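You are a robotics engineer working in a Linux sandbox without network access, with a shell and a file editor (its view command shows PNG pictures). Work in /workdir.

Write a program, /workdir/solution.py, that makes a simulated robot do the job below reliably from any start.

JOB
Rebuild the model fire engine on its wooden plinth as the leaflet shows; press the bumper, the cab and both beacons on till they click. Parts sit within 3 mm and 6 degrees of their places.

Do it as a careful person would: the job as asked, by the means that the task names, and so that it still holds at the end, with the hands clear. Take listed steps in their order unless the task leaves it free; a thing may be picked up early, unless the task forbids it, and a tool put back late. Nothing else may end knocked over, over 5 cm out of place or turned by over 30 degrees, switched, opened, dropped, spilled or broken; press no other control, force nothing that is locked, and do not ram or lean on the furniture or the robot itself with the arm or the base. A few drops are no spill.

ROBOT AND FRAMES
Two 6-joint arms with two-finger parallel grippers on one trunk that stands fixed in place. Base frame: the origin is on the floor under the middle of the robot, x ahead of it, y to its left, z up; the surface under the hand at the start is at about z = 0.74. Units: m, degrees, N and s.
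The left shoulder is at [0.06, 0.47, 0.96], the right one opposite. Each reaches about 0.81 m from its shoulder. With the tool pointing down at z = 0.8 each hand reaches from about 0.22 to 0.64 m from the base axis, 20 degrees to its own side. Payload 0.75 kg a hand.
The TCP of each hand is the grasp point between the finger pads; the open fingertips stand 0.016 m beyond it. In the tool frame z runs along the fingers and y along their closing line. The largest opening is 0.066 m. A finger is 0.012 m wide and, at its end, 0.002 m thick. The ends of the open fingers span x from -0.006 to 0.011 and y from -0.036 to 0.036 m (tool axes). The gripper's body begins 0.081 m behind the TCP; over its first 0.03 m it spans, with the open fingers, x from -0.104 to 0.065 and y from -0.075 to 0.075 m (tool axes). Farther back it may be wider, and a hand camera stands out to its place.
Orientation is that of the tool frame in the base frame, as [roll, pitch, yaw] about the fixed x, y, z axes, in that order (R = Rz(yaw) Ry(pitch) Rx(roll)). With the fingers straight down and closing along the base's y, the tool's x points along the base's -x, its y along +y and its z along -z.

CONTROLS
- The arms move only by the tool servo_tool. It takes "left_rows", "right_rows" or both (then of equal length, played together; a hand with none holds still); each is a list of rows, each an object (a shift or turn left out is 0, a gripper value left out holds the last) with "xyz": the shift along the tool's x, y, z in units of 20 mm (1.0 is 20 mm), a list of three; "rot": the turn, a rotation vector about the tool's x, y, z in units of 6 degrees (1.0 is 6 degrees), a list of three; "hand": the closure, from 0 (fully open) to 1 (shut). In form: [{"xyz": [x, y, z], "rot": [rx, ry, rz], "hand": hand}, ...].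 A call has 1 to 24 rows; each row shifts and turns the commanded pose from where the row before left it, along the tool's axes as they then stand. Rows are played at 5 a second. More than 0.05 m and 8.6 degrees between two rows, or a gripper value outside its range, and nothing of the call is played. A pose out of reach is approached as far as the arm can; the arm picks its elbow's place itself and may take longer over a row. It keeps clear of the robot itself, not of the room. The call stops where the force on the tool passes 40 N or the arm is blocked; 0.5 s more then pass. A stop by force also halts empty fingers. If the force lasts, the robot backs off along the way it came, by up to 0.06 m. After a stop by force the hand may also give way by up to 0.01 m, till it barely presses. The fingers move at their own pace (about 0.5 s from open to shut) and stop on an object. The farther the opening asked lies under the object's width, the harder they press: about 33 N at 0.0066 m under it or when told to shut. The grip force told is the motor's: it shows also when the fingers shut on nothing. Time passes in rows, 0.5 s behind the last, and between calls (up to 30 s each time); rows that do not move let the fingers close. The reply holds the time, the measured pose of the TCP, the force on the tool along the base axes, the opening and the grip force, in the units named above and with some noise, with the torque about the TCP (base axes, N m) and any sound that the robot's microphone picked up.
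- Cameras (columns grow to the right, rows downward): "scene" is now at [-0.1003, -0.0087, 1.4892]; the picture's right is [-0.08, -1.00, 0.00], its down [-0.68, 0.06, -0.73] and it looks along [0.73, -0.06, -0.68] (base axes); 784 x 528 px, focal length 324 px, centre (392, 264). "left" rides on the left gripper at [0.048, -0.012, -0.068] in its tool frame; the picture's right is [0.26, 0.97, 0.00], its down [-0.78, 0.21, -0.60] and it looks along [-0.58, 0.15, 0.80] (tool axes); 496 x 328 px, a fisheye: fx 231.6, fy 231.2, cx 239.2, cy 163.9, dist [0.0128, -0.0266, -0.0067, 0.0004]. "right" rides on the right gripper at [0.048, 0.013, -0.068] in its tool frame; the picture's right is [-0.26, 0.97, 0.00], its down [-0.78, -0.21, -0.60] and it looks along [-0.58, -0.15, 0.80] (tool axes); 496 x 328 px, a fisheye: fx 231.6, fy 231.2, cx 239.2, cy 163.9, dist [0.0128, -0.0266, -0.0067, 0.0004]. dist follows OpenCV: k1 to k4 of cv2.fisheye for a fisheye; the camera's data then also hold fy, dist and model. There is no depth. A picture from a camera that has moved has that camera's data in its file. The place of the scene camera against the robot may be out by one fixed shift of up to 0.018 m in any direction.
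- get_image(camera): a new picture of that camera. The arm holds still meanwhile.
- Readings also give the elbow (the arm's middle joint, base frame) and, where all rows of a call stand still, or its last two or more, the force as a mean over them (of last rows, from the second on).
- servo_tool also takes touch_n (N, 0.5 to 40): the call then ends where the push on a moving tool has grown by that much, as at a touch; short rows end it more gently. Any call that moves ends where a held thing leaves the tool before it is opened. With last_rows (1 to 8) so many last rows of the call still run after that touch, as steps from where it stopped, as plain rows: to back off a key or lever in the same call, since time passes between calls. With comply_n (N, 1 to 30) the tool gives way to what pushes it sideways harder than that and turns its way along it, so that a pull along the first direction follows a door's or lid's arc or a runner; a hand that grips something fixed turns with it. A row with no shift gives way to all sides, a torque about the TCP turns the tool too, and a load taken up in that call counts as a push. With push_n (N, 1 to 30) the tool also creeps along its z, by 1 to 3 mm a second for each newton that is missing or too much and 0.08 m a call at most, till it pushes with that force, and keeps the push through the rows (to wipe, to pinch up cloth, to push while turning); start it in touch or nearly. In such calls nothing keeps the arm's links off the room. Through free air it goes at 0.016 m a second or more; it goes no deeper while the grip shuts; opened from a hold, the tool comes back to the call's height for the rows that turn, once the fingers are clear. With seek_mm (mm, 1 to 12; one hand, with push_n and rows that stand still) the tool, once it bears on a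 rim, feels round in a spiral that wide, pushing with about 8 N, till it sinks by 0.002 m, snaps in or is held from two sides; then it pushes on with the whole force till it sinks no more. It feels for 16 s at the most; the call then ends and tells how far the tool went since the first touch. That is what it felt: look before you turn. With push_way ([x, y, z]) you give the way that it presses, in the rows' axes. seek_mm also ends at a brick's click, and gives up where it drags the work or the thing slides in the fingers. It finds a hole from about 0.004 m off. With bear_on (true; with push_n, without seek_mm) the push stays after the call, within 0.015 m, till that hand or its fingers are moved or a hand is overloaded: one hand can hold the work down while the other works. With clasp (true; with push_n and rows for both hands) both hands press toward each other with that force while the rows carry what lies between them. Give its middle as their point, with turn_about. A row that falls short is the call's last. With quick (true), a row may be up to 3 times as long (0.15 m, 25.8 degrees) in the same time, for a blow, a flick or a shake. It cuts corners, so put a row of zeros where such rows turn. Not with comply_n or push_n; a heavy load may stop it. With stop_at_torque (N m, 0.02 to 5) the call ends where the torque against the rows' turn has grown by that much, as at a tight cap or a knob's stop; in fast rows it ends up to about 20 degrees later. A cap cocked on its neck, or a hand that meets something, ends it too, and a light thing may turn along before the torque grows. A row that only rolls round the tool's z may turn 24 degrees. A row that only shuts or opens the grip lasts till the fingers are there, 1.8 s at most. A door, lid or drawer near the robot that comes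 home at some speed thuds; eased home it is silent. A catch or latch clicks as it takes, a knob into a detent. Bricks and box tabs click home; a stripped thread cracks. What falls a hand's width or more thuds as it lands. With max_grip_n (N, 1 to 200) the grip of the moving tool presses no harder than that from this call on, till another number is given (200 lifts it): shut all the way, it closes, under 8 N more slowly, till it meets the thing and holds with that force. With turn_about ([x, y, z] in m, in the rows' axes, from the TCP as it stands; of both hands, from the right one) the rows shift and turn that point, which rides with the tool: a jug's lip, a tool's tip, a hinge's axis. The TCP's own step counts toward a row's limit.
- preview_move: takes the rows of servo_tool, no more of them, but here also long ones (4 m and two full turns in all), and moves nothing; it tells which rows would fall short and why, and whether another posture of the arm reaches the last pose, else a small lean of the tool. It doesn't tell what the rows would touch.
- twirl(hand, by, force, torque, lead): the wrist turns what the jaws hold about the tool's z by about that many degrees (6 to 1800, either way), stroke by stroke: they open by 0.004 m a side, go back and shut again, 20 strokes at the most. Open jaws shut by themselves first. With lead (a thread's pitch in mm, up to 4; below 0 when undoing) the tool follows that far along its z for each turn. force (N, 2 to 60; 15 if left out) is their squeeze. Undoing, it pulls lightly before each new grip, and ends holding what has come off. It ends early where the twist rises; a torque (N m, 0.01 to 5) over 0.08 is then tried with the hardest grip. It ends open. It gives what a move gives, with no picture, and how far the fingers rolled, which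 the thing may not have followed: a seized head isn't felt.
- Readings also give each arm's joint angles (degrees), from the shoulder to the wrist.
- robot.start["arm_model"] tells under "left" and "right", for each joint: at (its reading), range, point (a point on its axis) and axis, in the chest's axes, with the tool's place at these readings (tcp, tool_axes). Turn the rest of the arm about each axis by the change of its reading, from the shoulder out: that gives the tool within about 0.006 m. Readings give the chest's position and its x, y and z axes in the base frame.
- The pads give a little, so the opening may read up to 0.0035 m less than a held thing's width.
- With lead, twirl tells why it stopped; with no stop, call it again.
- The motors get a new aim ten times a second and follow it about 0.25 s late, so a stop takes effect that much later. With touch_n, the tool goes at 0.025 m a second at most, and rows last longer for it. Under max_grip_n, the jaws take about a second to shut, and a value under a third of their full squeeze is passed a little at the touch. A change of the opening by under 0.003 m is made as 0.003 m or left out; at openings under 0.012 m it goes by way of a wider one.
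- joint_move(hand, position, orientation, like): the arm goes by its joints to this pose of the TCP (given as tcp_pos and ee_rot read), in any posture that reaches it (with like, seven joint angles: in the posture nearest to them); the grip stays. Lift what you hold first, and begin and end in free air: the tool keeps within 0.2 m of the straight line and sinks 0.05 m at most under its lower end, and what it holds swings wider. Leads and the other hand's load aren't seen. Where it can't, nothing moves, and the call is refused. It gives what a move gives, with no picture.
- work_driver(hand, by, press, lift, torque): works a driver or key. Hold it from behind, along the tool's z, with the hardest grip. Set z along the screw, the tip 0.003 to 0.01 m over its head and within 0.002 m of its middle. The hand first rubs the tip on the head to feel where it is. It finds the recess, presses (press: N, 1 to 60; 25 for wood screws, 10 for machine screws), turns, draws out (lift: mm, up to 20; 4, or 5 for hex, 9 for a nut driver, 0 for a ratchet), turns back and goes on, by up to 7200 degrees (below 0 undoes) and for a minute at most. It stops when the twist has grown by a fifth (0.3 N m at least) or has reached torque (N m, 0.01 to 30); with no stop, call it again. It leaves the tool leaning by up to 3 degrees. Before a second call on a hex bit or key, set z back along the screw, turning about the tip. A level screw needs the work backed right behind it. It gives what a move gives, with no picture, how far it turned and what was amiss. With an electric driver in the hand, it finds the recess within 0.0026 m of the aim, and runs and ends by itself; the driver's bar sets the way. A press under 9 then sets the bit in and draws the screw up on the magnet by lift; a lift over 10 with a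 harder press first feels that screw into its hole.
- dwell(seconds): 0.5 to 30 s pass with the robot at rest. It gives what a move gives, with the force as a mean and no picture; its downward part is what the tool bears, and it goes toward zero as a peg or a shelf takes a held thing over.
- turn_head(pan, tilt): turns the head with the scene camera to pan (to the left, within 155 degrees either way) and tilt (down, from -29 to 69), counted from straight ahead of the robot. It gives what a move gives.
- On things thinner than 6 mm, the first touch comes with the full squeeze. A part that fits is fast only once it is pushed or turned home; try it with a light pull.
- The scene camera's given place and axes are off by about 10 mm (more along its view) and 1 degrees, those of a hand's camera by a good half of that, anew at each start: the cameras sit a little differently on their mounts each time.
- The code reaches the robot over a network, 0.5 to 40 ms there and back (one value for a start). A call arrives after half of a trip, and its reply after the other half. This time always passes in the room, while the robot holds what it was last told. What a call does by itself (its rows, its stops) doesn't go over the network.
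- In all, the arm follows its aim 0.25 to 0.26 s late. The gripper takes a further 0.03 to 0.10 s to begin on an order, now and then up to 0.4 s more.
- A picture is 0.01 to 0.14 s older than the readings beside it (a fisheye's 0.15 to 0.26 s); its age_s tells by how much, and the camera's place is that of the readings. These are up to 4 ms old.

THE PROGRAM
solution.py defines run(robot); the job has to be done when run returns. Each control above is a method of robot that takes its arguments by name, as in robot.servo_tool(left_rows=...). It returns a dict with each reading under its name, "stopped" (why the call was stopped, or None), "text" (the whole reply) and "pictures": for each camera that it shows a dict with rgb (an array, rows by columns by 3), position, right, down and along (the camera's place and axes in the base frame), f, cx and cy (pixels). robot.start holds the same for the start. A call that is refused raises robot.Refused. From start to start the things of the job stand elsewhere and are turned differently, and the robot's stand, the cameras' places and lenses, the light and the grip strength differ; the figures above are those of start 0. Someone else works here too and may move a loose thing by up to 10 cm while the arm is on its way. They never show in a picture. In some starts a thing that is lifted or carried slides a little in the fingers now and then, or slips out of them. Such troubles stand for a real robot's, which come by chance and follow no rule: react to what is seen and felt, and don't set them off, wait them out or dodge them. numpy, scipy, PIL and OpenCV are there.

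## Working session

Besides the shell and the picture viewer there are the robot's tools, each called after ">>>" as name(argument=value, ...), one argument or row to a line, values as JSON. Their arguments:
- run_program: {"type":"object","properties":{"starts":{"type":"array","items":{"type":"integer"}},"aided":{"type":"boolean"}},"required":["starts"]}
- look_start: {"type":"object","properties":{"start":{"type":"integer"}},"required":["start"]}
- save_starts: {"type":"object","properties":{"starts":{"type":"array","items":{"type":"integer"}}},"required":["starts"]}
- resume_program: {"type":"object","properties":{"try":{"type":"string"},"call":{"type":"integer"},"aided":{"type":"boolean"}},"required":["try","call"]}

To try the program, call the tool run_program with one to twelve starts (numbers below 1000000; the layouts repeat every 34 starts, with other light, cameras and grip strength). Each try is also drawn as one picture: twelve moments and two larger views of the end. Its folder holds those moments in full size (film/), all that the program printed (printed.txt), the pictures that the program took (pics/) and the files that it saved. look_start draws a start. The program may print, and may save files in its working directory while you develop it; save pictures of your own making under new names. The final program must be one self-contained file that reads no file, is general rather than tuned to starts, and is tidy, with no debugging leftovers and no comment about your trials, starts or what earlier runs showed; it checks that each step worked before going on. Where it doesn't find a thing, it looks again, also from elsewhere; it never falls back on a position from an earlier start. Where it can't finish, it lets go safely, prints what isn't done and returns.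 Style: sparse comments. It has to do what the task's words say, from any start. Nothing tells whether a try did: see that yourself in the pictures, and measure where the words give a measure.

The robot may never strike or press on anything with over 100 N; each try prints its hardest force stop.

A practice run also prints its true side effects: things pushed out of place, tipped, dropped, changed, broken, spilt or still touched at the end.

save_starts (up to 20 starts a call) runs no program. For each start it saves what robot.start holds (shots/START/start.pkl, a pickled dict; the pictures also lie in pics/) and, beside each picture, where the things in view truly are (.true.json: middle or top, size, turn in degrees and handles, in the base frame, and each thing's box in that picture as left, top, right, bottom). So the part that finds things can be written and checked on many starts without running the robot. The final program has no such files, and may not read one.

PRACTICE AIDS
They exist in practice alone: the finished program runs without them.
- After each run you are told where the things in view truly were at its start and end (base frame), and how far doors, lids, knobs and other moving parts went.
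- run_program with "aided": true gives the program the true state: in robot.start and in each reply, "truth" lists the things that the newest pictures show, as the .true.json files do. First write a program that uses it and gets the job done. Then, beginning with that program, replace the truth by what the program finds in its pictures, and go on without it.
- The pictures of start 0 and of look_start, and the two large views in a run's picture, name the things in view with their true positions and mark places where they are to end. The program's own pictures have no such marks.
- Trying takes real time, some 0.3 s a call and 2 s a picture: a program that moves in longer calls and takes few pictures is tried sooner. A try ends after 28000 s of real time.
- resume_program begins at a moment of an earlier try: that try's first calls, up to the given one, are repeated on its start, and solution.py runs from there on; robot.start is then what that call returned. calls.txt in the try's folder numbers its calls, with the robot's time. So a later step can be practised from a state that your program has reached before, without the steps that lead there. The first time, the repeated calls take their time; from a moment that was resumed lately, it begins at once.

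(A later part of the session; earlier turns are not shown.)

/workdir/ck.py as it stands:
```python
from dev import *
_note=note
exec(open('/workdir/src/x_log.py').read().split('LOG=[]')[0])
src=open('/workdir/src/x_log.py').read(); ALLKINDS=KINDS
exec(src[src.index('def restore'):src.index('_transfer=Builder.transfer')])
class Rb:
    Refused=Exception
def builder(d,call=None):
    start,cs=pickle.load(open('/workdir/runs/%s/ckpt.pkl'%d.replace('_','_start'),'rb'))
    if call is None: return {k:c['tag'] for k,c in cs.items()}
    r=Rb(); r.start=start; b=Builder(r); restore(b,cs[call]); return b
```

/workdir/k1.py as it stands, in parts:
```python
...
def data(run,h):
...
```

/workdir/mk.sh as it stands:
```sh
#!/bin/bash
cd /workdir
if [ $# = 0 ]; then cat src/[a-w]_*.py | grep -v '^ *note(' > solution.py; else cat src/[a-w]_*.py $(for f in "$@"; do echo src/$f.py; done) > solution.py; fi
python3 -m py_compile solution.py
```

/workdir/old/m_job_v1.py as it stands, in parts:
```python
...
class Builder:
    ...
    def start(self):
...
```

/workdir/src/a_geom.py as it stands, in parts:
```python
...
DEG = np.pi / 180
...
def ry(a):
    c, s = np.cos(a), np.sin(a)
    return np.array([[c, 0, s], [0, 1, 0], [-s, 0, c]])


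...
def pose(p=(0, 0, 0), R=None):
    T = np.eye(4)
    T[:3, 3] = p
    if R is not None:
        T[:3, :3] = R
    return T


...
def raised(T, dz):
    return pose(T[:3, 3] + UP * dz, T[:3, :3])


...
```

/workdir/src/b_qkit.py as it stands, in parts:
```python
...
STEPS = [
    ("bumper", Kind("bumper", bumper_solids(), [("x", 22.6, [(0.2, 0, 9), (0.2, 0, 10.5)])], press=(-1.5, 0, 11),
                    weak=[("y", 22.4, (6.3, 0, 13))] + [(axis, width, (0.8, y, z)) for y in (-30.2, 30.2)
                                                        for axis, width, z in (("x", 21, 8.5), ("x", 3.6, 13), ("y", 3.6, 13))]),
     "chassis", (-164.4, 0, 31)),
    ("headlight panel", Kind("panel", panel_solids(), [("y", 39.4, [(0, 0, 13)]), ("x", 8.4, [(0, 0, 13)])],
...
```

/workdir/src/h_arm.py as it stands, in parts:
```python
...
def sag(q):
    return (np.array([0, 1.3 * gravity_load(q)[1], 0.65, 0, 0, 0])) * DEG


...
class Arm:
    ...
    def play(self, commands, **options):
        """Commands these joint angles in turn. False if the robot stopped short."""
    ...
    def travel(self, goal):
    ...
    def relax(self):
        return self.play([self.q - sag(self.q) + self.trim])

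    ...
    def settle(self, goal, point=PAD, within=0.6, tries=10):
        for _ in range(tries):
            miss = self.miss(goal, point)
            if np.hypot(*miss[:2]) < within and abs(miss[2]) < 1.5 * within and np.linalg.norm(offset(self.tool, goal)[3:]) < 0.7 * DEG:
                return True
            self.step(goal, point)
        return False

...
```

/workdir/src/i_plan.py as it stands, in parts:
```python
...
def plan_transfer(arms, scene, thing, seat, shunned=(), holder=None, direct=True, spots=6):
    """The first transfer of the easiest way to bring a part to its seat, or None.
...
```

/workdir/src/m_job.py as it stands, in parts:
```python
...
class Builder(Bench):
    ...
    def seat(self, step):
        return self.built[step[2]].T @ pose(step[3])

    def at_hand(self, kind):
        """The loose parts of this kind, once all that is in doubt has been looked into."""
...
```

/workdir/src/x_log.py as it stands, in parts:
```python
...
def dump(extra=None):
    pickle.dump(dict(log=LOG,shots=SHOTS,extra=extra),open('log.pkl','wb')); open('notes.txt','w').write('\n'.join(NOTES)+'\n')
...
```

```bash
cd /workdir && cat > /tmp/a3.py <<'E'
from ck import *
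ks=builder('023_118'); k=max(ks)
b=builder('023_118',k)
m=b.robot.start['arm_model']['right']
for k in m: print(k,m[k])
print(b.arms[1].cal.x[:12]/DEG)
E
./py /tmp/a3.py
```

```text
at [39.41, 2.47, 0.0, 79.66, 0.05, 98.65, 39.25]
range [[-175.0, 175.0], [-104.0, 70.0], [0.0, 0.0], [2.0, 178.0], [-175.0, 175.0], [-105.0, 126.0], [-175.0, 175.0]]
point [[0.06, -0.47, -0.048], [0.06, -0.47, 0.0], [0.06, -0.47, 0.0], [0.1159, -0.424, 0.2972], [0.269, -0.2982, 0.3246], [0.3455, -0.2354, 0.3383], [0.3444, -0.2362, 0.2335]]
axis [[0.0, 0.0, 1.0], [-0.6349, 0.7726, 0.0], [0.0, 0.0, 0.0], [-0.6349, 0.7726, 0.0], [0.7653, 0.6289, 0.137], [-0.635, 0.7725, 0.0009], [-0.011, -0.008, -0.9999]]
slides [False, False, False, False, False, False, False]
tcp [0.3434, -0.2369, 0.1385]
tool_axes [[-0.9999, -0.0021, 0.0103], [-0.0022, 1.0, -0.0079], [-0.0102, -0.008, -0.9999]]
[-0.38 -0.28  0.67 -0.97 -0.67 -0.81  0.    0.33 -1.2   0.15 -0.47  0.  ]
```

```bash
cd /workdir && grep -nE "find |found|PLAN|TROUBLE|RESULT|SITS|PRESS|STEADY|GONE|STRAY|tipping|>>" runs/023_start124/notes.txt | cut -c1-170 | sed -n 1,45p
```

```text
4:[78] find 20 missing [] [('chassis', ([72., -0., 36.]), (1.46), (0.79))]
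5:[81] find 21 missing [] []
6:[81]    found chassis [72. -0. 36.] 1.46 0.81 
7:[81]    find took 4 s
8:[81] find 20 missing ['siren'] [('basket boom', ([-109.,  -15.,    6.]), (1.8), (0.18)), ('turret', ([ -70., -240.,   17.]), (1.63), (0.23)), ('locker', ([ 237., -286.,
10:[100] find 26 missing [] [('cover', ([-117.,  263.,   13.]), (1.61), (0.13)), ('siren', ([ 64., 226.,  10.]), (1.18), (0.33))]
11:[107] find 28 missing [] [('siren', ([ 64., 226.,  10.]), (1.15), (0.42))]
12:[111] find 29 missing [] [('siren', ([ 64., 226.,  10.]), (1.12), (0.56))]
13:[115] find 30 missing [] []
14:[115]    found siren [ 64. 226.  10.] 1.10 0.61 TRUTH [-0.1 -1.2  0.7] yaw -1 tilt 0/0
15:[115]    find took 42 s
17:[115] PLAN bumper left cost 1.3 width 22.6 opening 38.6 [ 85.37 262.42   8.7 ] -> [ 72.6  164.4   31.01] True [ 0.13 -0.01 -0.99]
39:[166]    SITS bumper 40 0.04 -0.06 1.49 0.22 -0.05 0.01 lead 1.24 there 0.94
40:[166]    RESULT bumper 40 True TRUTH [-0.1 -0.2  1.5] yaw 0 tilt 0/0
42:[166]    PRESS bumper [ 0.08 -0.07 -0.99] [-0.82 -0.57 -0.03] 0.4
47:[193]    >> servo_tool None ['heard: snap']
50:[196] PLAN headlight panel left cost 0.7 width 39.4 opening 55.4 [ 81.87 336.7    9.88] -> [ 72.48 157.83  42.  ] True [-0.09  0.09 -0.99]
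72:[248]    SITS panel 47 0.05 0.07 0.61 -0.11 -0.02 -0.02 lead 0.17 there 0.51
73:[252]    SITS panel 48 -0.04 0.09 0.89 0.09 0.17 -0.09 lead 1.23 there 0.60
74:[252]    RESULT panel 48 True TRUTH [-0.2 -0.4  0.4] yaw 0 tilt 0/0
76:[252] PLAN siren left cost 1.8 width 14.5 opening 32.0 [ 64.13 225.99   9.51] -> [ 42.35 164.07  41.99] True [ 0.12  0.04 -0.99]
97:[305]    SITS siren 54 -0.10 0.04 0.42 -0.04 -0.12 -0.04 lead 0.53 there 0.65
98:[305]    RESULT siren 54 True TRUTH [ 0.2 -1.   0.8] yaw 2 tilt 0/0
100:[305] PLAN bell left cost 1.9 width 11.6 opening 32.0 [207.43 299.72   0.35] -> [102.62 163.22  41.98] True [ 0.24 -0.09 -0.97]
182:[460]    SITS bell 66 0.01 -0.01 0.87 0.02 0.00 0.00 lead 0.03 there -0.82
183:[463]    SITS bell 67 0.02 -0.01 0.88 0.02 0.04 0.00 lead 0.92 there -0.81
184:[466]    SITS bell 68 -0.02 -0.04 0.72 0.07 -0.05 0.00 lead 0.15 there -0.73
185:[466]    RESULT bell 68 False TRUTH [-18.   21.5 -26.2] yaw -143 tilt 100/0
186:[466] TROUBLE bell the bell doesn't sit
188:[467] find 0 missing ['bell'] []
190:[470] find 1 missing ['bell'] []
192:[474] find 2 missing ['bell'] []
194:[478] find 3 missing ['bell'] []
196:[482] find 4 missing ['bell'] []
198:[486] find 5 missing ['bell'] []
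200:[489] find 6 missing ['bell'] []
202:[495] find 7 missing ['bell'] []
204:[500] find 8 missing ['bell'] []
206:[504] find 9 missing ['bell'] []
208:[508] find 10 missing ['bell'] []
210:[511] find 11 missing ['bell'] []
212:[514] find 12 missing ['bell'] []
214:[517] find 13 missing ['bell'] []
216:[522] find 14 missing ['bell'] []
218:[527] find 15 missing ['bell'] []
```

```bash
cd /workdir && grep -nE "find |found|PLAN|TROUBLE|RESULT|SITS|PRESS|STEADY|GONE|STRAY|tipping|>>" runs/023_start125/notes.txt | cut -c1-170 | sed -n 1,45p
```

```text
5:[78] find 20 missing [] []
6:[78]    found chassis [72.  0. 36.] 1.44 0.78 
7:[78]    find took 2 s
8:[78] find 20 missing ['beacon'] [('locker', ([ 145., -303.,    7.]), (1.51), (0.13)), ('turret', ([ -90., -318.,   17.]), (1.58), (0.13)), ('basket', ([-109., -383.,   
10:[114] find 30 missing [] [('cover', ([-24., 190.,  13.]), (1.66), (0.14)), ('beacon', ([-151.,  178.,    6.]), (1.26), (0.01)), ('bumper', ([259., 300.,   1.]), (1.05)
11:[131] find 34 missing [] [('cover', ([-24., 190.,  13.]), (1.62), (0.13)), ('beacon', ([-150.,  178.,    7.]), (1.57), (0.34))]
12:[139] find 36 missing [] []
13:[139]    found siren [158. 295.  10.] 1.05 0.55 TRUTH [-0.8 -1.   0.8] yaw -1 tilt 0/0
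14:[139]    found cover [-24. 190.  13.] 1.55 0.12 TRUTH [ 0.5 -0.6  0.3] yaw -0 tilt 0/0
15:[139]    find took 49 s
17:[139] PLAN bumper left cost 9.0 width 22.6 opening 38.6 [259.51 299.81   0.68] -> [ 72.35 164.42  31.03] True [ 0.28 -0.54 -0.79]
38:[195]    SITS bumper 45 0.03 -0.09 1.67 0.24 -0.16 -0.12 lead 1.17 there 0.94
39:[195]    RESULT bumper 45 True TRUTH [ 0.3 -0.1  1.6] yaw -0 tilt 0/0
41:[195]    PRESS bumper [ 0.16 -0.13 -0.98] [-0.64 -0.77  0.  ] 0.9
45:[211]    >> servo_tool None ['heard: snap']
48:[214] PLAN headlight panel left cost 1.5 width 39.4 opening 55.4 [133.84 372.75   9.88] -> [ 72.3  158.1   41.93] True [ 0.01  0.26 -0.97]
71:[273]    SITS panel 52 0.33 -0.04 0.91 0.05 0.45 -0.03 lead 0.27 there 0.52
72:[273]    RESULT panel 52 True TRUTH [ 0.3 -1.   0.6] yaw -0 tilt 0/0
74:[273] PLAN siren left cost 2.3 width 14.5 opening 32.0 [157.82 295.12   9.52] -> [ 42.12 165.11  41.87] True [ 0.26  0.   -0.97]
127:[369]    SITS siren 61 0.03 0.01 1.01 -0.00 0.06 0.02 lead -0.38 there 0.55
128:[373]    SITS siren 62 -0.00 -0.08 0.79 0.11 0.02 -0.01 lead -0.35 there 0.46
129:[377]    SITS siren 63 0.01 0.05 0.92 -0.04 0.03 -0.00 lead -0.47 there 0.57
130:[377]    RESULT siren 63 False TRUTH [ 0.2 -2.4  0.9] yaw 136 tilt 0/0
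131:[377] TROUBLE siren the siren doesn't sit
133:[378] PLAN siren left cost 6.6 width 11.6 opening 32.0 [ 42.36 165.16  51.4 ] -> [-119.95  139.98    0.05] False [ 0.09 -0.09 -0.99]
136:[381] TROUBLE siren the siren isn't where it was
138:[382] find 0 missing ['siren'] []
140:[385] find 1 missing ['siren'] []
142:[388] find 2 missing ['siren'] []
144:[391] find 3 missing ['siren'] []
146:[395] find 4 missing ['siren'] []
148:[399] find 5 missing ['siren'] []
150:[403] find 6 missing ['siren'] []
152:[407] find 7 missing ['siren'] []
154:[412] find 8 missing ['siren'] []
156:[416] find 9 missing ['siren'] []
158:[420] find 10 missing ['siren'] []
160:[426] find 4 missing [] [('siren', ([ 10., 207.,  10.]), (1.34), (0.02))]
161:[431]    GONE siren [ 10.46 207.29   9.52] 76
162:[431] find 5 missing ['siren'] []
164:[434] find 6 missing ['siren'] []
166:[437] find 7 missing ['siren'] []
168:[441] find 8 missing ['siren'] []
170:[444] find 9 missing ['siren'] []
172:[447] find 10 missing ['siren'] []
```

```bash
cd /workdir && sed -n 100,185p runs/023_start124/notes.txt | cut -c1-170
```

```text
[305] PLAN bell left cost 1.9 width 11.6 opening 32.0 [207.43 299.72   0.35] -> [102.62 163.22  41.98] True [ 0.24 -0.09 -0.97]
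[308]    look left 55 False -0.20 0.10 -0.40 -0.00 0.00 -0.00
[308]    locate 55 -0.59 0.01 0.00 0.00 -0.00 -0.04 share 0.72 TRUTH [-0.  -0.4 -0.1] yaw -28 tilt 0/0
[308]    likeness 1.41
[315]    locate 56 0.47 0.32 0.00 -0.00 0.00 0.01 share 0.65 TRUTH [-0.5 -0.7 -0.1] yaw -28 tilt 0/0
[324]    gripped 11.2 23.5
[326]    held 57 -0.02 0.06 0.00 0.00 0.00 -0.00 0.88
[327]    astray 0.22 0.08 -0.41 -0.07 0.02 0.32 [ 0.21  0.06 -0.41]
[330]    follow 7 match 0.44/0.44 share 0.80/0.79
[330]    in hand 58 0.05 0.01 -0.09 0.00 -0.01 -0.00 width 11.2 TRUTH [-0.1 -0.5  0.7] yaw -25 tilt 1/0
[330]    watch chassis 0.15 0.18 -0.00 -0.00 -0.00 -0.01 0.67
[330]    watch carrier 0.03 0.13 0.01 -0.00 -0.00 -0.04 0.64
[336]    follow 7 match 0.23/0.23 share 0.46/0.38
[336]    in hand 59 0.03 0.02 -0.15 0.00 0.03 -0.00 width 11.2 TRUTH [-0.2 -0.1 -0.2] yaw -25 tilt 1/0
[336]    watch chassis 0.09 -0.06 0.00 -0.00 -0.00 0.02 0.66
[336]    watch carrier -0.00 0.00 0.00 0.00 0.00 -0.09 0.61
[343]    settle True 7 [-0.25  0.1   1.7 ] -> [-0.09 -0.04  0.05] [-0.27  0.12  0.42] trim [ 0.1   0.02 -0.26  0.02  0.35 -0.18]
[344]    down 6.9 [-0.2  -0.24  8.65] [-0.27  0.12  0.42] [-12.2, 10.0, 0.4]
[345]    down 5.4 [ 0.78 -1.42  7.06] [-0.58 -0.18  0.3 ] [3.5, -3.5, 4.6]
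[346]    down 3.9 [ 0.83 -1.03  6.47] [-0.56 -0.28  0.6 ] [-1.5, -0.3, 6.0]
[347]    down 2.4 [ 0.91 -0.99  6.37] [-0.46 -0.24  0.32] [-15.5, 13.0, 4.5]
[348]    down 0.9 [ 1.48 -1.2   6.26] [-0.27 -0.19  0.19] [-14.4, 12.2, 6.4]
[352]    follow 7 match 0.18/0.17 share 0.43/0.41
[352]    in hand 60 -0.12 0.01 -0.16 0.00 0.05 -0.00 width 11.2 TRUTH [-0.4 -0.1  0.1] yaw -25 tilt 0/0
[352]    watch chassis 0.01 -0.19 0.00 0.01 -0.00 0.01 0.63
[352]    watch carrier 0.01 0.02 0.00 0.00 0.00 -0.05 0.59
[357]    down 6.9 [-0.21 -0.16  7.52] [0.07 0.07 0.21] [-16.5, 15.2, 0.8]
[358]    down 5.4 [ 0.73 -1.15  6.05] [-0.19 -0.42 -0.11] [10.6, -10.5, 9.1]
[359]    down 3.9 [ 0.87 -1.15  6.16] [-0.16 -0.52 -0.11] [-5.4, 3.9, 5.3]
[360]    down 2.4 [ 0.77 -1.15  6.16] [-0.16 -0.51 -0.11] [-2.1, 1.4, 8.1]
[361]    down 0.9 [ 0.96 -1.21  6.16] [-0.07 -0.49  0.02] [-15.7, 13.8, 7.3]
[368]    settle False 6 [-0.74 -0.73 -4.24] -> [-0.54  0.94 -1.59] [0.24 0.22 0.18] trim [ 0.12  0.2  -0.39 -0.06  0.42 -0.14]
[370]    follow 0 match 0.25/0.25 share 0.53/0.53
[370]    in hand 61 0.01 0.01 -0.00 0.00 0.00 0.00 width 11.2 TRUTH [-0.3  0.4 -0.3] yaw -24 tilt 1/0
[370]    watch chassis -0.05 -0.05 0.01 0.02 -0.01 0.00 0.64
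[370]    watch carrier -0.02 0.10 0.00 -0.00 0.00 -0.05 0.61
[380]    settle False 10 [-0.42  0.82  0.67] -> [ 0.15 -0.67  0.81] [-0.33 -0.36 -0.08] trim [ 0.11 -0.27  0.43 -0.06 -0.67 -0.08]
[381]    down 6.9 [ 2.43 -1.37  8.71] [-0.33 -0.37 -0.07] [-15.7, 13.3, 0.7]
[382]    down 5.4 [ 2.54 -0.93  6.9 ] [-0.42 -0.39 -0.11] [3.1, -3.0, 4.1]
[383]    down 3.9 [ 2.59 -0.55  6.39] [-0.26 -0.24 -0.05] [-15.2, 15.0, 3.3]
[384]    down 2.4 [ 3.42 -0.99  5.89] [-0.32 -0.36 -0.38] [10.3, -8.7, 9.8]
[385]    down 0.9 [ 4.16 -0.93  5.52] [-0.53 -0.73  0.03] [13.5, -9.8, 9.6]
[386]    down -0.6 [ 4.44 -1.29  5.63] [-0.43 -0.7  -0.04] [-1.7, 0.8, 7.0]
[393]    follow 3 match 0.30/0.13 share 0.38/0.24
[393]    in hand 62 -1.93 -0.00 -0.90 -0.00 -0.00 0.00 width 11.2 TRUTH [-1.7 -0.2 -0.9] yaw -24 tilt 9/0
[393]    watch chassis -0.01 0.07 0.00 0.00 -0.00 0.00 0.66
[393]    watch carrier -0.02 -0.03 0.00 0.00 0.00 -0.03 0.62
[396]    down 6.9 [-0.98  0.36  7.86] [ 0.19 -0.2   0.08] [-15.5, 14.3, 3.3]
[397]    down 5.4 [-0.05 -0.24  7.51] [ 0.12 -0.63 -0.18] [7.9, -7.2, 8.0]
[398]    down 3.9 [ 0.15 -0.37  7.61] [ 0.02 -0.66 -0.21] [-11.6, 10.2, 6.2]
[399]    down 2.4 [ 0.35 -0.37  7.45] [-0.37 -0.36  0.12] [-6.3, 5.2, 7.7]
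[400]    down 0.9 [ 0.51 -0.34  7.68] [-0.22 -0.52  0.15] [-11.4, 10.9, 7.9]
[404]    follow 0 match 0.29/0.29 share 0.35/0.35
[404]    in hand 63 0.00 -0.00 0.00 -0.00 -0.00 0.00 width 11.2 TRUTH [-1.1 -0.2 -1.3] yaw -24 tilt 9/0
[404]    watch chassis 0.03 -0.03 -0.00 -0.00 -0.00 0.01 0.65
[404]    watch carrier -0.00 -0.04 0.00 0.00 -0.00 -0.01 0.63
[414]    settle False 10 [0.78 0.15 3.37] -> [-1.31  0.65 -1.11] [0.01 0.17 0.06] trim [ 0.12 -0.18 -0.09 -0.06  0.24 -0.13]
[415]    down 8.2 [-1.32  1.99  8.58] [0.1  0.2  0.09] [-5.2, 4.3, 0.2]
[416]    down 6.7 [-0.04  1.14  8.6 ] [-0.22 -0.11  0.38] [-11.6, 10.6, 3.1]
[417]    down 5.2 [0.36 0.55 7.8 ] [-0.41 -0.16  0.33] [-12.3, 10.9, 3.6]
[418]    down 3.7 [0.5  0.55 7.71] [-0.39 -0.26  0.63] [-12.3, 10.4, 3.7]
[419]    down 2.2 [0.75 0.39 7.7 ] [-0.31 -0.13  0.06] [-16.2, 14.5, 4.7]
[426]    follow 0 match 0.21/0.21 share 0.41/0.41
[426]    in hand 64 -0.01 0.00 -0.00 0.00 0.00 -0.00 width 11.2 TRUTH [-1.6 -0.3 -0.7] yaw -25 tilt 9/0
[426]    watch chassis 0.07 -0.09 -0.00 -0.00 -0.00 0.02 0.66
[426]    watch carrier -0.07 -0.03 0.00 0.00 0.00 -0.03 0.59
[429]    down 8.2 [-0.54 -1.17  8.45] [ 0.14  0.22 -0.08] [-3.1, 2.6, 3.6]
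[430]    down 6.7 [-0.58 -1.13  8.04] [ 0.21  0.34 -0.15] [-7.8, 6.0, 4.6]
[431]    down 5.2 [ 0.72 -1.77  7.66] [-0.3  -0.01 -0.01] [12.4, -12.4, 4.9]
[432]    down 3.7 [ 1.45 -2.44  7.57] [-0.48 -0.17  0.64] [-17.2, 14.5, 5.6]
[433]    down 2.2 [ 2.22 -2.74  7.09] [-0.59 -0.41  0.08] [10.0, -8.8, 10.7]
[434]    down 0.7 [ 2.49 -2.85  7.12] [-0.54 -0.6   0.07] [2.9, -1.8, 8.9]
[442]    follow 1 match 0.34/0.14 share 0.23/0.17
[442]    in hand 65 2.42 0.00 9.06 0.00 -0.00 0.00 width 11.2 TRUTH [-1.7 -0.7  8.8] yaw -23 tilt 9/0
[442]    watch chassis 0.07 -0.06 0.00 0.01 -0.00 0.01 0.67
[442]    watch carrier -0.07 0.11 0.00 0.00 -0.00 -0.02 0.63
[446]    down 7.6 [1.58 1.97 6.77] [-0.36  0.17  0.42] [16.4, -14.5, -1.8]
[447]    down 6.1 [2.16 2.48 7.2 ] [-0.11  0.04  0.28] [-13.1, 12.8, -1.6]
[448]    down 4.6 [1.81 0.68 7.82] [-0.27 -0.11  0.13] [-16.5, 14.5, 0.8]
[449]    down 3.1 [1.95 1.03 3.28] [-0.3  -0.01  0.11] [-10.0, 9.2, 2.2]
[450]    down 1.6 [1.69 1.83 2.06] [-0.15  0.14  0.26] [5.2, -5.9, 2.9]
[451]    down 0.1 [1.38 2.26 0.25] [-0.06  0.17  0.37] [-6.5, 5.4, 4.5]
[460]    SITS bell 66 0.01 -0.01 0.87 0.02 0.00 0.00 lead 0.03 there -0.82
[463]    SITS bell 67 0.02 -0.01 0.88 0.02 0.04 0.00 lead 0.92 there -0.81
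[466]    SITS bell 68 -0.02 -0.04 0.72 0.07 -0.05 0.00 lead 0.15 there -0.73
[466]    RESULT bell 68 False TRUTH [-18.   21.5 -26.2] yaw -143 tilt 100/0
```

```bash
cd /workdir && sed -n 74,137p runs/023_start125/notes.txt | cut -c1-170; cat t10.py
```

```text
[273] PLAN siren left cost 2.3 width 14.5 opening 32.0 [157.82 295.12   9.52] -> [ 42.12 165.11  41.87] True [ 0.26  0.   -0.97]
[276]    locate 53 -0.06 -0.00 0.00 -0.00 0.00 0.25 share 0.57 TRUTH [-0.7 -1.   0.8] yaw -2 tilt 0/0
[276]    likeness 1.07
[281]    locate 54 -0.10 -0.00 -0.00 -0.00 -0.00 0.24 share 0.61 TRUTH [-0.6 -1.   0.8] yaw -2 tilt 0/0
[287]    gripped 13.700000000000001 23.8
[289]    held 55 0.03 0.04 -0.01 0.01 -0.00 0.23 0.22
[290]    astray 1.48 0.03 0.78 0.00 0.31 0.01 [1.43 0.03 0.79]
[293]    follow 0 match 0.66/0.66 share 0.25/0.25
[293]    in hand 56 -0.00 0.00 0.00 0.00 0.00 -0.00 width 13.7 TRUTH [1.5 0.1 1.7] yaw -0 tilt 1/0
[293]    watch chassis -0.02 -0.15 -0.00 -0.00 -0.01 -0.03 0.66
[293]    watch carrier 0.03 0.37 0.00 -0.00 -0.00 -0.03 0.54
[296]    follow 0 match 0.60/0.60 share 0.28/0.28
[296]    in hand 57 -0.00 0.00 0.00 0.00 0.00 0.00 width 13.7 TRUTH [2.1 0.3 1.4] yaw -0 tilt 1/0
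[296]    watch chassis -0.10 -0.07 -0.00 0.00 -0.01 -0.06 0.64
[296]    watch carrier 0.00 -0.02 0.00 0.00 -0.00 0.05 0.59
[305]    settle True 9 [ 0.18 -0.75  2.85] -> [-0.3   0.14  0.63] [0.13 0.06 0.05] trim [ 0.06 -0.01 -0.04  0.09  0.14 -0.05]
[306]    down 6.2 [ 0.25 -0.6   6.35] [-0.17 -0.23 -0.05] [-3.5, 2.4, 3.6]
[307]    down 4.7 [-0.06  0.3   4.99] [ 0.03 -0.03  0.01] [-11.5, 12.1, 2.0]
[308]    down 3.2 [ 0.84 -0.1   4.89] [ 0.03 -0.03  0.01] [-10.2, 12.3, 3.7]
[309]    down 1.7 [ 1.2  -0.85  4.77] [-0.07 -0.13  0.08] [3.7, -3.7, 8.9]
[310]    down 0.2 [ 1.44 -1.    4.64] [-0.17 -0.23  0.05] [0.7, -2.2, 11.4]
[311]    down -1.3 [ 1.84 -1.25  4.61] [-0.27 -0.42 -0.09] [5.3, -5.8, 12.1]
[318]    settle False 6 [ 1.58 -0.95 -4.68] -> [ 0.64  0.89 -0.7 ] [ 0.02 -0.24  0.12] trim [ 0.17 -0.28  0.29  0.04 -0.15  0.27]
[320]    follow 0 match 0.52/0.52 share 0.36/0.36
[320]    in hand 58 -0.02 0.01 -0.00 0.00 0.01 0.00 width 13.7 TRUTH [1.6 0.5 2.1] yaw -0 tilt 1/0
[320]    watch chassis -0.05 -0.16 -0.00 0.01 -0.01 -0.06 0.62
[320]    watch carrier -0.02 -0.01 0.00 0.00 -0.00 0.03 0.61
[323]    down 6.2 [0.06 0.18 6.18] [0.13 0.08 0.16] [-8.7, 10.8, 2.6]
[324]    down 4.7 [0.06 0.08 6.27] [0.13 0.09 0.06] [-1.3, 0.2, 0.3]
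[325]    down 3.2 [ 0.48 -0.97  4.98] [-0.17 -0.18 -0.44] [-3.5, 2.8, 5.5]
[326]    down 1.7 [ 0.94 -1.32  4.86] [-0.27 -0.29 -0.27] [-0.8, 0.4, 8.4]
[327]    down 0.2 [ 1.24 -1.76  4.61] [-0.56 -0.49 -0.07] [3.5, -5.0, 11.0]
[328]    down -1.3 [ 1.35 -1.72  4.63] [-0.47 -0.49 -0.14] [0.7, -0.3, 9.5]
[333]    follow 7 match 0.55/0.55 share 0.36/0.33
[333]    in hand 59 -0.13 0.02 -0.05 0.01 0.13 0.00 width 13.7 TRUTH [ 1.9 -0.4  1.8] yaw 0 tilt 0/0
[333]    watch chassis -0.04 -0.06 -0.00 0.00 -0.01 -0.05 0.61
[333]    watch carrier -0.02 0.12 0.00 -0.00 -0.00 0.03 0.57
[339]    down 6.2 [1.3  1.13 7.17] [0.01 0.25 0.25] [10.2, -10.8, -3.9]
[340]    down 4.7 [0.26 0.24 5.17] [0.01 0.35 0.05] [0.2, -0.5, 3.2]
[341]    down 3.2 [ 1.24 -0.46  4.83] [-0.01 -0.14 -0.27] [7.5, -8.2, 9.5]
[342]    down 1.7 [ 1.25 -0.51  4.93] [-0.1  -0.16  0.11] [-10.6, 12.7, 4.6]
[343]    down 0.2 [ 2.07 -1.21  4.79] [-0.3  -0.57  0.14] [5.9, -7.0, 11.4]
[344]    down -1.3 [ 2.06 -1.16  4.79] [-0.21 -0.56 -0.13] [-6.4, 5.6, 8.7]
[352]    follow 0 match 0.57/0.57 share 0.27/0.27
[352]    in hand 60 -0.01 0.01 -0.00 0.01 0.00 0.00 width 13.7 TRUTH [ 1.9 -0.4  1.5] yaw -0 tilt 0/0
[352]    watch chassis -0.11 0.05 -0.00 -0.00 -0.01 -0.04 0.62
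[352]    watch carrier -0.04 0.03 -0.00 0.00 -0.00 0.06 0.57
[354]    down 6.2 [-1.2  -0.49  7.07] [-0.29  0.37  0.24] [-2.9, 4.9, 2.6]
[355]    down 4.7 [-1.43 -0.75  5.39] [-0.01 -0.04 -0.08] [2.6, -2.5, 4.3]
[356]    down 3.2 [-1.43 -0.79  4.88] [-0.1   0.27 -0.11] [-7.9, 8.3, 4.5]
[357]    down 1.7 [-1.99 -2.23  1.9 ] [-0.4  -0.13 -0.22] [-4.8, 5.0, 2.9]
[358]    down 0.2 [-1.89 -2.23  1.81] [-0.4  -0.13 -0.12] [-7.6, 6.0, 3.0]
[359]    down -1.3 [-1.54 -2.18  0.22] [-0.3  -0.03 -0.09] [-8.6, 8.6, 3.8]
[369]    SITS siren 61 0.03 0.01 1.01 -0.00 0.06 0.02 lead -0.38 there 0.55
[373]    SITS siren 62 -0.00 -0.08 0.79 0.11 0.02 -0.01 lead -0.35 there 0.46
[377]    SITS siren 63 0.01 0.05 0.92 -0.04 0.03 -0.00 lead -0.47 there 0.57
[377]    RESULT siren 63 False TRUTH [ 0.2 -2.4  0.9] yaw 136 tilt 0/0
[377] TROUBLE siren the siren doesn't sit
[378] CKPT siren
[378] PLAN siren left cost 6.6 width 11.6 opening 32.0 [ 42.36 165.16  51.4 ] -> [-119.95  139.98    0.05] False [ 0.09 -0.09 -0.99]
[381]    locate 64 -0.41 -0.24 0.00 0.00 -0.00 -0.51 share 0.43 TRUTH [ 0.6 -2.2  0.9] yaw 136 tilt 0/0
[381]    likeness 0.42
[381] TROUBLE siren the siren isn't where it was
[382] CKPT siren
# crops round a kind's estimated pose: t10.py kind run:n[:r] ...
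from dev import *
ims=[]; H=int(os.environ.get('H',32)); runs={}
for a in sys.argv[2:]:
    d,n=a.split(':')[:2]; n=int(n); d=d.replace('_','_start'); r=runs[d]=runs.get(d) or Run(d); x=r.shots[n]; pic=r.pic(n,False); k=KINDS[sys.argv[1]]
    Ts=[T for kk,T in r.shots[n]['things'] if kk==k.name] or [T for m in r.shots if m>n for kk,T in r.shots[m]['things'] if kk==k.name]
    c=pic.project(apply(Ts[0],k.shape.middle)); sc=200//H
    im=r.show(n,sc,only=() if a.count(':')>1 else (k.name,)); c=(c*sc).astype(int); im=np.pad(im,((200,200),(200,200),(0,0)))
    ims.append(im[c[1]+200-H*sc:c[1]+200+H*sc,c[0]+200-H*sc:c[0]+200+H*sc])
ims+=[0*ims[0]]*(-len(ims)%4)
cv2.imwrite('v/a.png',np.vstack([np.hstack(ims[i:i+4]) for i in range(0,len(ims),4)])[:,:,::-1])
```

```bash
cd /workdir && cat src/x_log.py; cat dev.py
```

```text
import pickle, time, traceback
np.set_printoptions(suppress=True, linewidth=220, precision=2)
LOG=[]; NOTES=[]
def fmt(x): return ' '.join('%.2f'%v for v in np.r_[x[:3],x[3:]/DEG])
def note(*a): NOTES.append('[%d] '%len(LOG)+' '.join(str(x) for x in a).replace('np.float64','').replace('array',''))
class Spy:
    def __init__(s,robot):
        s.robot=robot; s.start=robot.start; s.Refused=robot.Refused; s.truth={}; s.n=0; s.see(robot.start); s.cpu=0
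    def see(s,r):
        for t in r.get('truth') or []:
            k=t['name']
            if 'beacon' in k:
                ks=[n for n in s.truth if 'beacon' in n]
                d=[np.linalg.norm(np.array(s.truth[n]['centre'])-t['centre']) for n in ks]
                k=ks[int(np.argmin(d))] if ks and (min(d)<.005 or len(ks)==2) else 'amber beacon %d'%len(ks)
            s.truth[k]=t
    def __getattr__(s,name):
        def call(**kw):
            r=getattr(s.robot,name)(**kw); s.see(r); d=dict(r)
            if r.get('pictures'):
                d['pictures']={}
                for c,p in r['pictures'].items(): s.n+=1; d['pictures'][c]={k:v for k,v in p.items() if k!='rgb'}; d['pictures'][c]['n']=s.n
            LOG.append((name,kw,d))
            odd=[l for l in r.get('text','').split('\n') if l and not l.startswith(('time','left','right','chest','head','stops so','stopped in'))]
            if name!='get_image' and (odd or r.get('stopped')): note('   >>',name,str(r.get('stopped'))[:110],odd)
            return r
        return call
NAMES={'bumper':'front bumper','headlight panel':'headlight panel','siren':'siren','bell':'brass bell','interior':'cab interior','cab':'fire engine cab','left beacon':'amber beacon 0','right beacon':'amber beacon 1','cradle':'boom cradle','engine cover':'engine cover','ladder':'yellow ladder','locker':'tool locker','turret':'boom turret','main boom':'main boom','basket boom':'basket boom','basket':'rescue basket','chassis':'fire engine chassis'}
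SHOTS=[]
_look=Arm.look
def look(self):
    g=self.cal.camera(self.q); p=_look(self); p.n=self.robot.n
    if not p.sure or np.abs(offset(p.T,g)[:3]).max()>1.5: note('   look',self.side,p.n,p.sure,fmt(offset(p.T,g)))
    SHOTS.append(dict(n=p.n,side=self.side,T=p.T,mount=self.mount,opening=p.opening,call=len(LOG),things=[(t.kind.name,t.T) for t in self.scene.things if t.kind],load=(self.load.thing.kind.name,self.load.place) if self.load else None))
    return p
Arm.look=look
_settle=Arm.settle
def settle(self,goal,point=PAD,**k):
    n=len(LOG); m=self.miss(goal,point); r=_settle(self,goal,point,**k)
    if not r or len(LOG)-n>5: note('   settle',r,len(LOG)-n,m,'->',self.miss(goal,point),offset(self.tool,goal)[3:]/DEG,'trim',self.trim/DEG)
    return r
Arm.settle=settle
def dump(extra=None):
    pickle.dump(dict(log=LOG,shots=SHOTS,extra=extra),open('log.pkl','wb')); open('notes.txt','w').write('\n'.join(NOTES)+'\n')
B=[]
def truth_pose(t):
    return B[0].W@pose([*np.array(t['centre'][:2])*1000,t['foot_top_z'][0]*1000],rz(t['yaw']*DEG))
def versus(thing):
    """the truth of this thing against the estimate: centre shift, yaw, true tilt"""
    b=B[0]
    if getattr(b,'W',None) is None: return ''
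    name=NAMES[next(n for n,k,*_ in STEPS+[('chassis',CHASSIS)] if k is thing.kind)].rstrip(' 01')
    ts=[t for k,t in b.robot.truth.items() if k.startswith(name)]
    if not ts: return 'no truth'
    d,t=min(((apply(b.W,np.array(t['centre'])*1000)-thing.centre,t) for t in ts),key=lambda p:np.linalg.norm(p[0]))
    return 'TRUTH %s yaw %.0f tilt %s/%.0f'%(d.round(1),rotvec(truth_pose(t)[:3,:3]@thing.T[:3,:3].T)[2]/DEG,t.get('tilt',0),np.arccos(min(1,thing.T[2,2]))/DEG)
_find=Bench.find
def find(self,kinds,*a,**k):
    t0=time.process_time(); was=list(self.scene.things); _find(self,kinds,*a,**k); tr=self.robot.truth; r=[t for t in self.scene.things if t not in was]
    if len(r)>10 and tr:
        ok=[x for x in r if x.kind.name!='beacon' and NAMES[next(n for n,k,*_ in STEPS if k is x.kind)] in tr]
        A=np.array([tr[NAMES[next(n for n,k,*_ in STEPS if k is x.kind)]]['centre'] for x in ok])*1000; Q=np.array([x.centre for x in ok]); keep=np.ones(len(A),bool)
        for lim in (20,5,2.5,0):
            a=A[keep]-A[keep].mean(0); b=Q[keep]-Q[keep].mean(0)
            th=np.arctan2((a[:,0]*b[:,1]-a[:,1]*b[:,0]).sum(),(a[:,:2]*b[:,:2]).sum()); self.W=pose(Q[keep].mean(0)-rz(th)@A[keep].mean(0),rz(th))
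            e=np.linalg.norm(apply(self.W,A)-Q,axis=1); keep=e<max(lim,np.median(e)*2)
    for x in r:
        if len(r)<=10 or x.merit<1.2 or x.lead<.15 or tr and x in ok and e[ok.index(x)]>2.5: note('   found',x.kind.name,x.centre.round(),'%.2f %.2f'%(x.merit,x.lead),versus(x))
    note('   find took %.0f s'%(time.process_time()-t0))
Bench.find=find
_in_hand=Builder.in_hand
def in_hand(self,arm,pic,*a):
    P=arm.load.place; _in_hand(self,arm,pic,*a); note('   in hand',pic.n,fmt(offset(arm.load.place,P)),'width %.1f'%arm.width,versus(arm.load.thing))
Builder.in_hand=in_hand
_locate=Builder.locate
def locate(self,thing,pic,*a,**k):
    P=thing.T; r=_locate(self,thing,pic,*a,**k); note('   locate',pic.n,fmt(offset(thing.T,P)),'share %.2f'%r,versus(thing)); return r
Builder.locate=locate
_inspect=Builder.inspect
def inspect(self,thing,*a):
    ok=_inspect(self,thing,*a); note('   RESULT',thing.kind.name,self.robot.n,ok,versus(thing)); return ok
Builder.inspect=inspect
_init=Builder.__init__
def init(self,robot): _init(self,robot); B.append(self)
Builder.__init__=init
CKPT={}; ALLKINDS={k.name:k for k in [CHASSIS]+[s[1] for s in STEPS]}
def checkpoint(b,tag):
    ts=b.scene.things
    CKPT[len(LOG)]=copy.deepcopy(dict(tag=tag,arms=[{k:(vars(v) if k=='cal' else v) for k,v in vars(a).items() if k not in('robot','scene','load')} for a in b.arms],
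        loads=[a.load and dict(vars(a.load),thing=ts.index(a.load.thing)) for a in b.arms],
        things=[(t.kind and t.kind.name,t.T) for t in ts],built={n:ts.index(t) for n,t in b.built.items()},clues=b.clues,
        midline=b.scene.midline,W=getattr(b,'W',None),truth=b.robot.truth))
    note('CKPT',tag)
def restore(b,c):
    for a,d in zip(b.arms,c['arms']):
        vars(a.cal).update(d.pop('cal')); vars(a).update(d)
    fixed=[b.scene.board.shape,EASEL,WALL,FOOT]
    ts=b.scene.things=[Thing(ALLKINDS[k].shape,T,ALLKINDS[k]) if k else Thing(fixed[i],T) for i,(k,T) in enumerate(c['things'])]
    b.scene.board,b.easel,b.scene.midline,b.W,b.robot.truth=ts[0],ts[1],c['midline'],c['W'],c['truth']
    b.built={n:ts[i] for n,i in c['built'].items()}; b.clues=c.get('clues',[])
    for a,l in zip(b.arms,c['loads']):
        if l: a.load=Load.__new__(Load); vars(a.load).update(l,thing=ts[l['thing']])
_transfer=Builder.transfer
def transfer(self,step,*a): checkpoint(self,step[0]); return _transfer(self,step,*a)
Builder.transfer=transfer
_press_home=Builder.press_home
def press_home(self,thing): checkpoint(self,'press '+thing.kind.name); return _press_home(self,thing)
Builder.press_home=press_home
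RESUME=None; EXPERIMENT=None
_run=run
def run(robot):
    spy=Spy(robot)
    try:
        if RESUME:
            start,cs=pickle.load(open('/workdir/runs/%s/ckpt.pkl'%RESUME[0],'rb')); spy.start=start; b=Builder(spy); restore(b,cs[RESUME[1]]); LOG.extend([('old',{},{})]*RESUME[1])
            (EXPERIMENT or Builder.build)(b)
        else: _run(spy)
    except Exception: note(traceback.format_exc()); print(traceback.format_exc()[-600:])
    finally:
        b=B[0]; import resource; note('cpu %.0f rss %.0f'%(time.process_time(),resource.getrusage(0).ru_maxrss/1024))
        print('built',len(b.built)-1,'calls',len(LOG),'pictures',spy.n,'troubles',[n.split('TROUBLE')[1] for n in NOTES if 'TROUBLE' in n])
        dump(dict(W=getattr(b,'W',None),built={n:t.T for n,t in b.built.items()},easel=b.easel.T))
        pickle.dump((spy.start,CKPT),open('ckpt.pkl','wb'))
import os
os.environ['OPENBLAS_NUM_THREADS']='1'
import glob,pickle,sys,time,json
from util import montage,lastrun,loadlog
def note(*a): pass
for f in sorted(glob.glob('/workdir/src/[a-w]_*.py')): exec(compile(open(f).read(),f,'exec'))
np.set_printoptions(suppress=True,linewidth=200,precision=2)
SHO={'left':np.array([60,470,960.]),'right':np.array([60,-470,960.])}
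def readpose(r,h): return pose(1000*np.array(r[h+'_tcp_pos']),Rotation.from_euler('xyz',r[h+'_ee_rot'],degrees=True).as_matrix())
def fmt(x): return str(np.r_[x[:3],x[3:]/DEG].round(2))
KINDS={k.name:k for k in [CHASSIS]+[s[1] for s in STEPS]}
class Run:
    def __init__(s,d):
        s.d=d if os.path.isdir(d) else '/workdir/runs/'+d; D=pickle.load(open(s.d+'/log.pkl','rb')); s.log,s.extra=D['log'],D['extra']; s.shots={x['n']:x for x in D['shots']}
        s.data={p['n']:(c,p) for _,_,r in s.log for c,p in (r.get('pictures') or {}).items()}
        s.files=sorted((f for f in glob.glob(s.d+'/pics/*.png') if '/000_' not in f),key=lambda f:int(os.path.basename(f).split('_')[0]))
    def pic(s,n,mask=True):
        c,p=s.data[n]; pic=Picture(dict(p,rgb=cv2.imread(s.files[n-1])[:,:,::-1].copy())); pic.n=n
        if n in s.shots:
            x=s.shots[n]; pic.T=x['T']; pic.opening=x['opening']; pic.side=c
            pic.mount=[y for y in s.shots.values() if y['side']==c][-1]['mount']
            if mask:
                a=Arm.__new__(Arm); a.mount=pic.mount; a.finger_margin=3; a.mask_fingers(pic)
        return pic
    def show(s,n,sc=2,only=None):
        from mfit import wire
        pic=s.pic(n,False); x=s.shots.get(n); im=cv2.resize((255*np.clip(pic.rgb/255*1.15,0,1)**.7).astype(np.uint8),None,fx=sc,fy=sc,interpolation=cv2.INTER_CUBIC)
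        if not x or only==(): return im
        tool=pic.T@inv(pic.mount)
        for F in finger_poses(tool,x['opening']): im=wire(pic,FINGERTIP,F,sc,im=im,col=(255,0,255)) if np.linalg.det(F)>0 else wire(pic,Shape([(0,FINGER.solids[0][1]*[1,-1,1])]),F@np.diag([1,-1,1,1]),sc,im=im,col=(255,0,255))
        pic=s.pic(n)
        for k,T in x['things']:
            if x['load'] and k==x['load'][0] or only and k not in only: continue
            if apply(inv(pic.T),T[:3,3])[2]>-50: im=wire(pic,KINDS[k].shape,T,sc,im=im)
        if x['load']: im=wire(pic,KINDS[x['load'][0]].shape,tool@x['load'][1],sc,im=im,col=(255,255,0))
        return im
def appraised(r,ns):
    pics=[r.pic(n) for n in ns]
    for side in ('left','right'):
        a=Arm.__new__(Arm); a.mats=[]; some=[p for p in pics if p.side==side]
        if some: a.appraise(*some)
    return pics
def scene_at(r,n,skip=()):
    sc=Scene(); sc.things.append(Thing(EASEL,r.extra['easel']))
    sc.things+=[Thing(KINDS[k].shape,T,KINDS[k]) for k,T in r.shots[n]['things'] if k not in skip]; return sc
```

```bash
cd /workdir && ls old; cat > src/y1.py <<'E'
RESUME=('023_start124',305)
def EXPERIMENT(b):
    arm=b.arms[0]; data=[]
    goal=pose((102,163,100),ry(np.pi-14*DEG))
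    plan=plan_transfer(b.arms,b.scene,b.at_hand(STEPS[3][1])[0],b.seat(STEPS[3]))
    goal=raised(plan.goal@plan.grasp,45)
    arm.travel(goal); arm.settle(goal)
    for j,amp in ((0,.6),(1,1.6),(2,1.1),(3,1.0),(4,1.0)):
        arm.settle(goal); arm.relax()
        base=arm.q-sag(arm.q)
        for u in np.r_[np.linspace(.2,1,14),np.linspace(0,-1,18),0]:
            c=base.copy(); c[j]+=u*amp*DEG; arm.play([c]); data.append((j,c,arm.q,arm.reply['left_joint angles'],arm.reply['left_elbow'],arm.reply['time']))
    pickle.dump(data,open('ramp.pkl','wb'))
E
./mk.sh x_log y1; grep -n "CKPT" runs/023_start124/notes.txt | head; sed -n 300,308p runs/023_start124/calls.txt
```

```text
m_job_v1.py
x1.py
x2.py
x3.py
x4.py
x5.py
x6.py
x_base.py
y1.py
y2.py
y3.py
16:[115] CKPT bumper
41:[166] CKPT press bumper
49:[196] CKPT headlight panel
75:[252] CKPT siren
99:[305] CKPT bell
187:[467] CKPT bell
300 411.4 s servo_tool
301 412.9 s servo_tool
302 414.1 s servo_tool
303 415.7 s servo_tool
304 416.7 s dwell
305 416.8 s get_image
306 421.3 s servo_tool
307 422.4 s dwell
308 422.4 s get_image
```

>>> resume_program(
  try="023_start124",
  call=305,
  aided=true,
)

```text
start 124: the program ran to its end; ended at 563 s after 197 calls; force stops 0; side effects: none; picture: runs/024_start124/film.png
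truly, at the start (base frame, m): fire engine chassis middle [0.495, -0.054, 0.784], turned -89.0 degrees; headlight panel middle [0.501, 0.283, 0.757], turned 137.0 degrees; brass bell middle [0.627, 0.247, 0.748], turned -48.0 degrees; siren middle [0.485, 0.171, 0.758], turned -73.0 degrees; cab interior middle [0.334, 0.357, 0.765], turned -51.0 degrees; engine cover middle [0.305, 0.208, 0.761], turned -106.0 degrees; tool locker middle [0.662, -0.337, 0.747], turned 59.0 degrees; yellow ladder middle [0.486, -0.371, 0.755], turned -58.0 degrees; boom cradle middle [0.387, -0.351, 0.767], turned -70.0 degrees; boom turret middle [0.357, -0.294, 0.764], turned -52.0 degrees; main boom middle [0.369, -0.046, 0.758], turned 88.0 degrees; basket boom middle [0.315, -0.07, 0.754], turned -88.0 degrees; rescue basket middle [0.367, -0.413, 0.76], turned 27.0 degrees; front bumper middle [0.506, 0.209, 0.756], turned -93.0 degrees; fire engine cab middle [0.583, 0.344, 0.778], turned 66.0 degrees; amber beacon middle [0.366, 0.194, 0.755], turned -38.0 degrees
truly, at the end (base frame, m): fire engine chassis middle [0.495, -0.054, 0.784], turned -89.0 degrees; headlight panel middle [0.494, 0.104, 0.8], turned -89.0 degrees; brass bell middle [0.627, 0.247, 0.748], turned -48.0 degrees; siren middle [0.464, 0.109, 0.8], turned -88.0 degrees; cab interior middle [0.334, 0.357, 0.765], turned -51.0 degrees; engine cover middle [0.305, 0.207, 0.761], turned -106.0 degrees; tool locker middle [0.662, -0.337, 0.747], turned 59.0 degrees; yellow ladder middle [0.486, -0.371, 0.755], turned -58.0 degrees; boom cradle middle [0.387, -0.351, 0.767], turned -70.0 degrees; boom turret middle [0.357, -0.294, 0.764], turned -52.0 degrees; main boom middle [0.369, -0.046, 0.758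], turned 88.0 degrees; basket boom middle [0.315, -0.07, 0.754], turned -88.0 degrees; rescue basket middle [0.367, -0.413, 0.76], turned 27.0 degrees; front bumper middle [0.494, 0.11, 0.788], turned -89.0 degrees; fire engine cab middle [0.583, 0.344, 0.778], turned 66.0 degrees; amber beacon middle [0.366, 0.194, 0.755], turned -38.0 degrees
built 3 calls 502 pictures 0 troubles []
```

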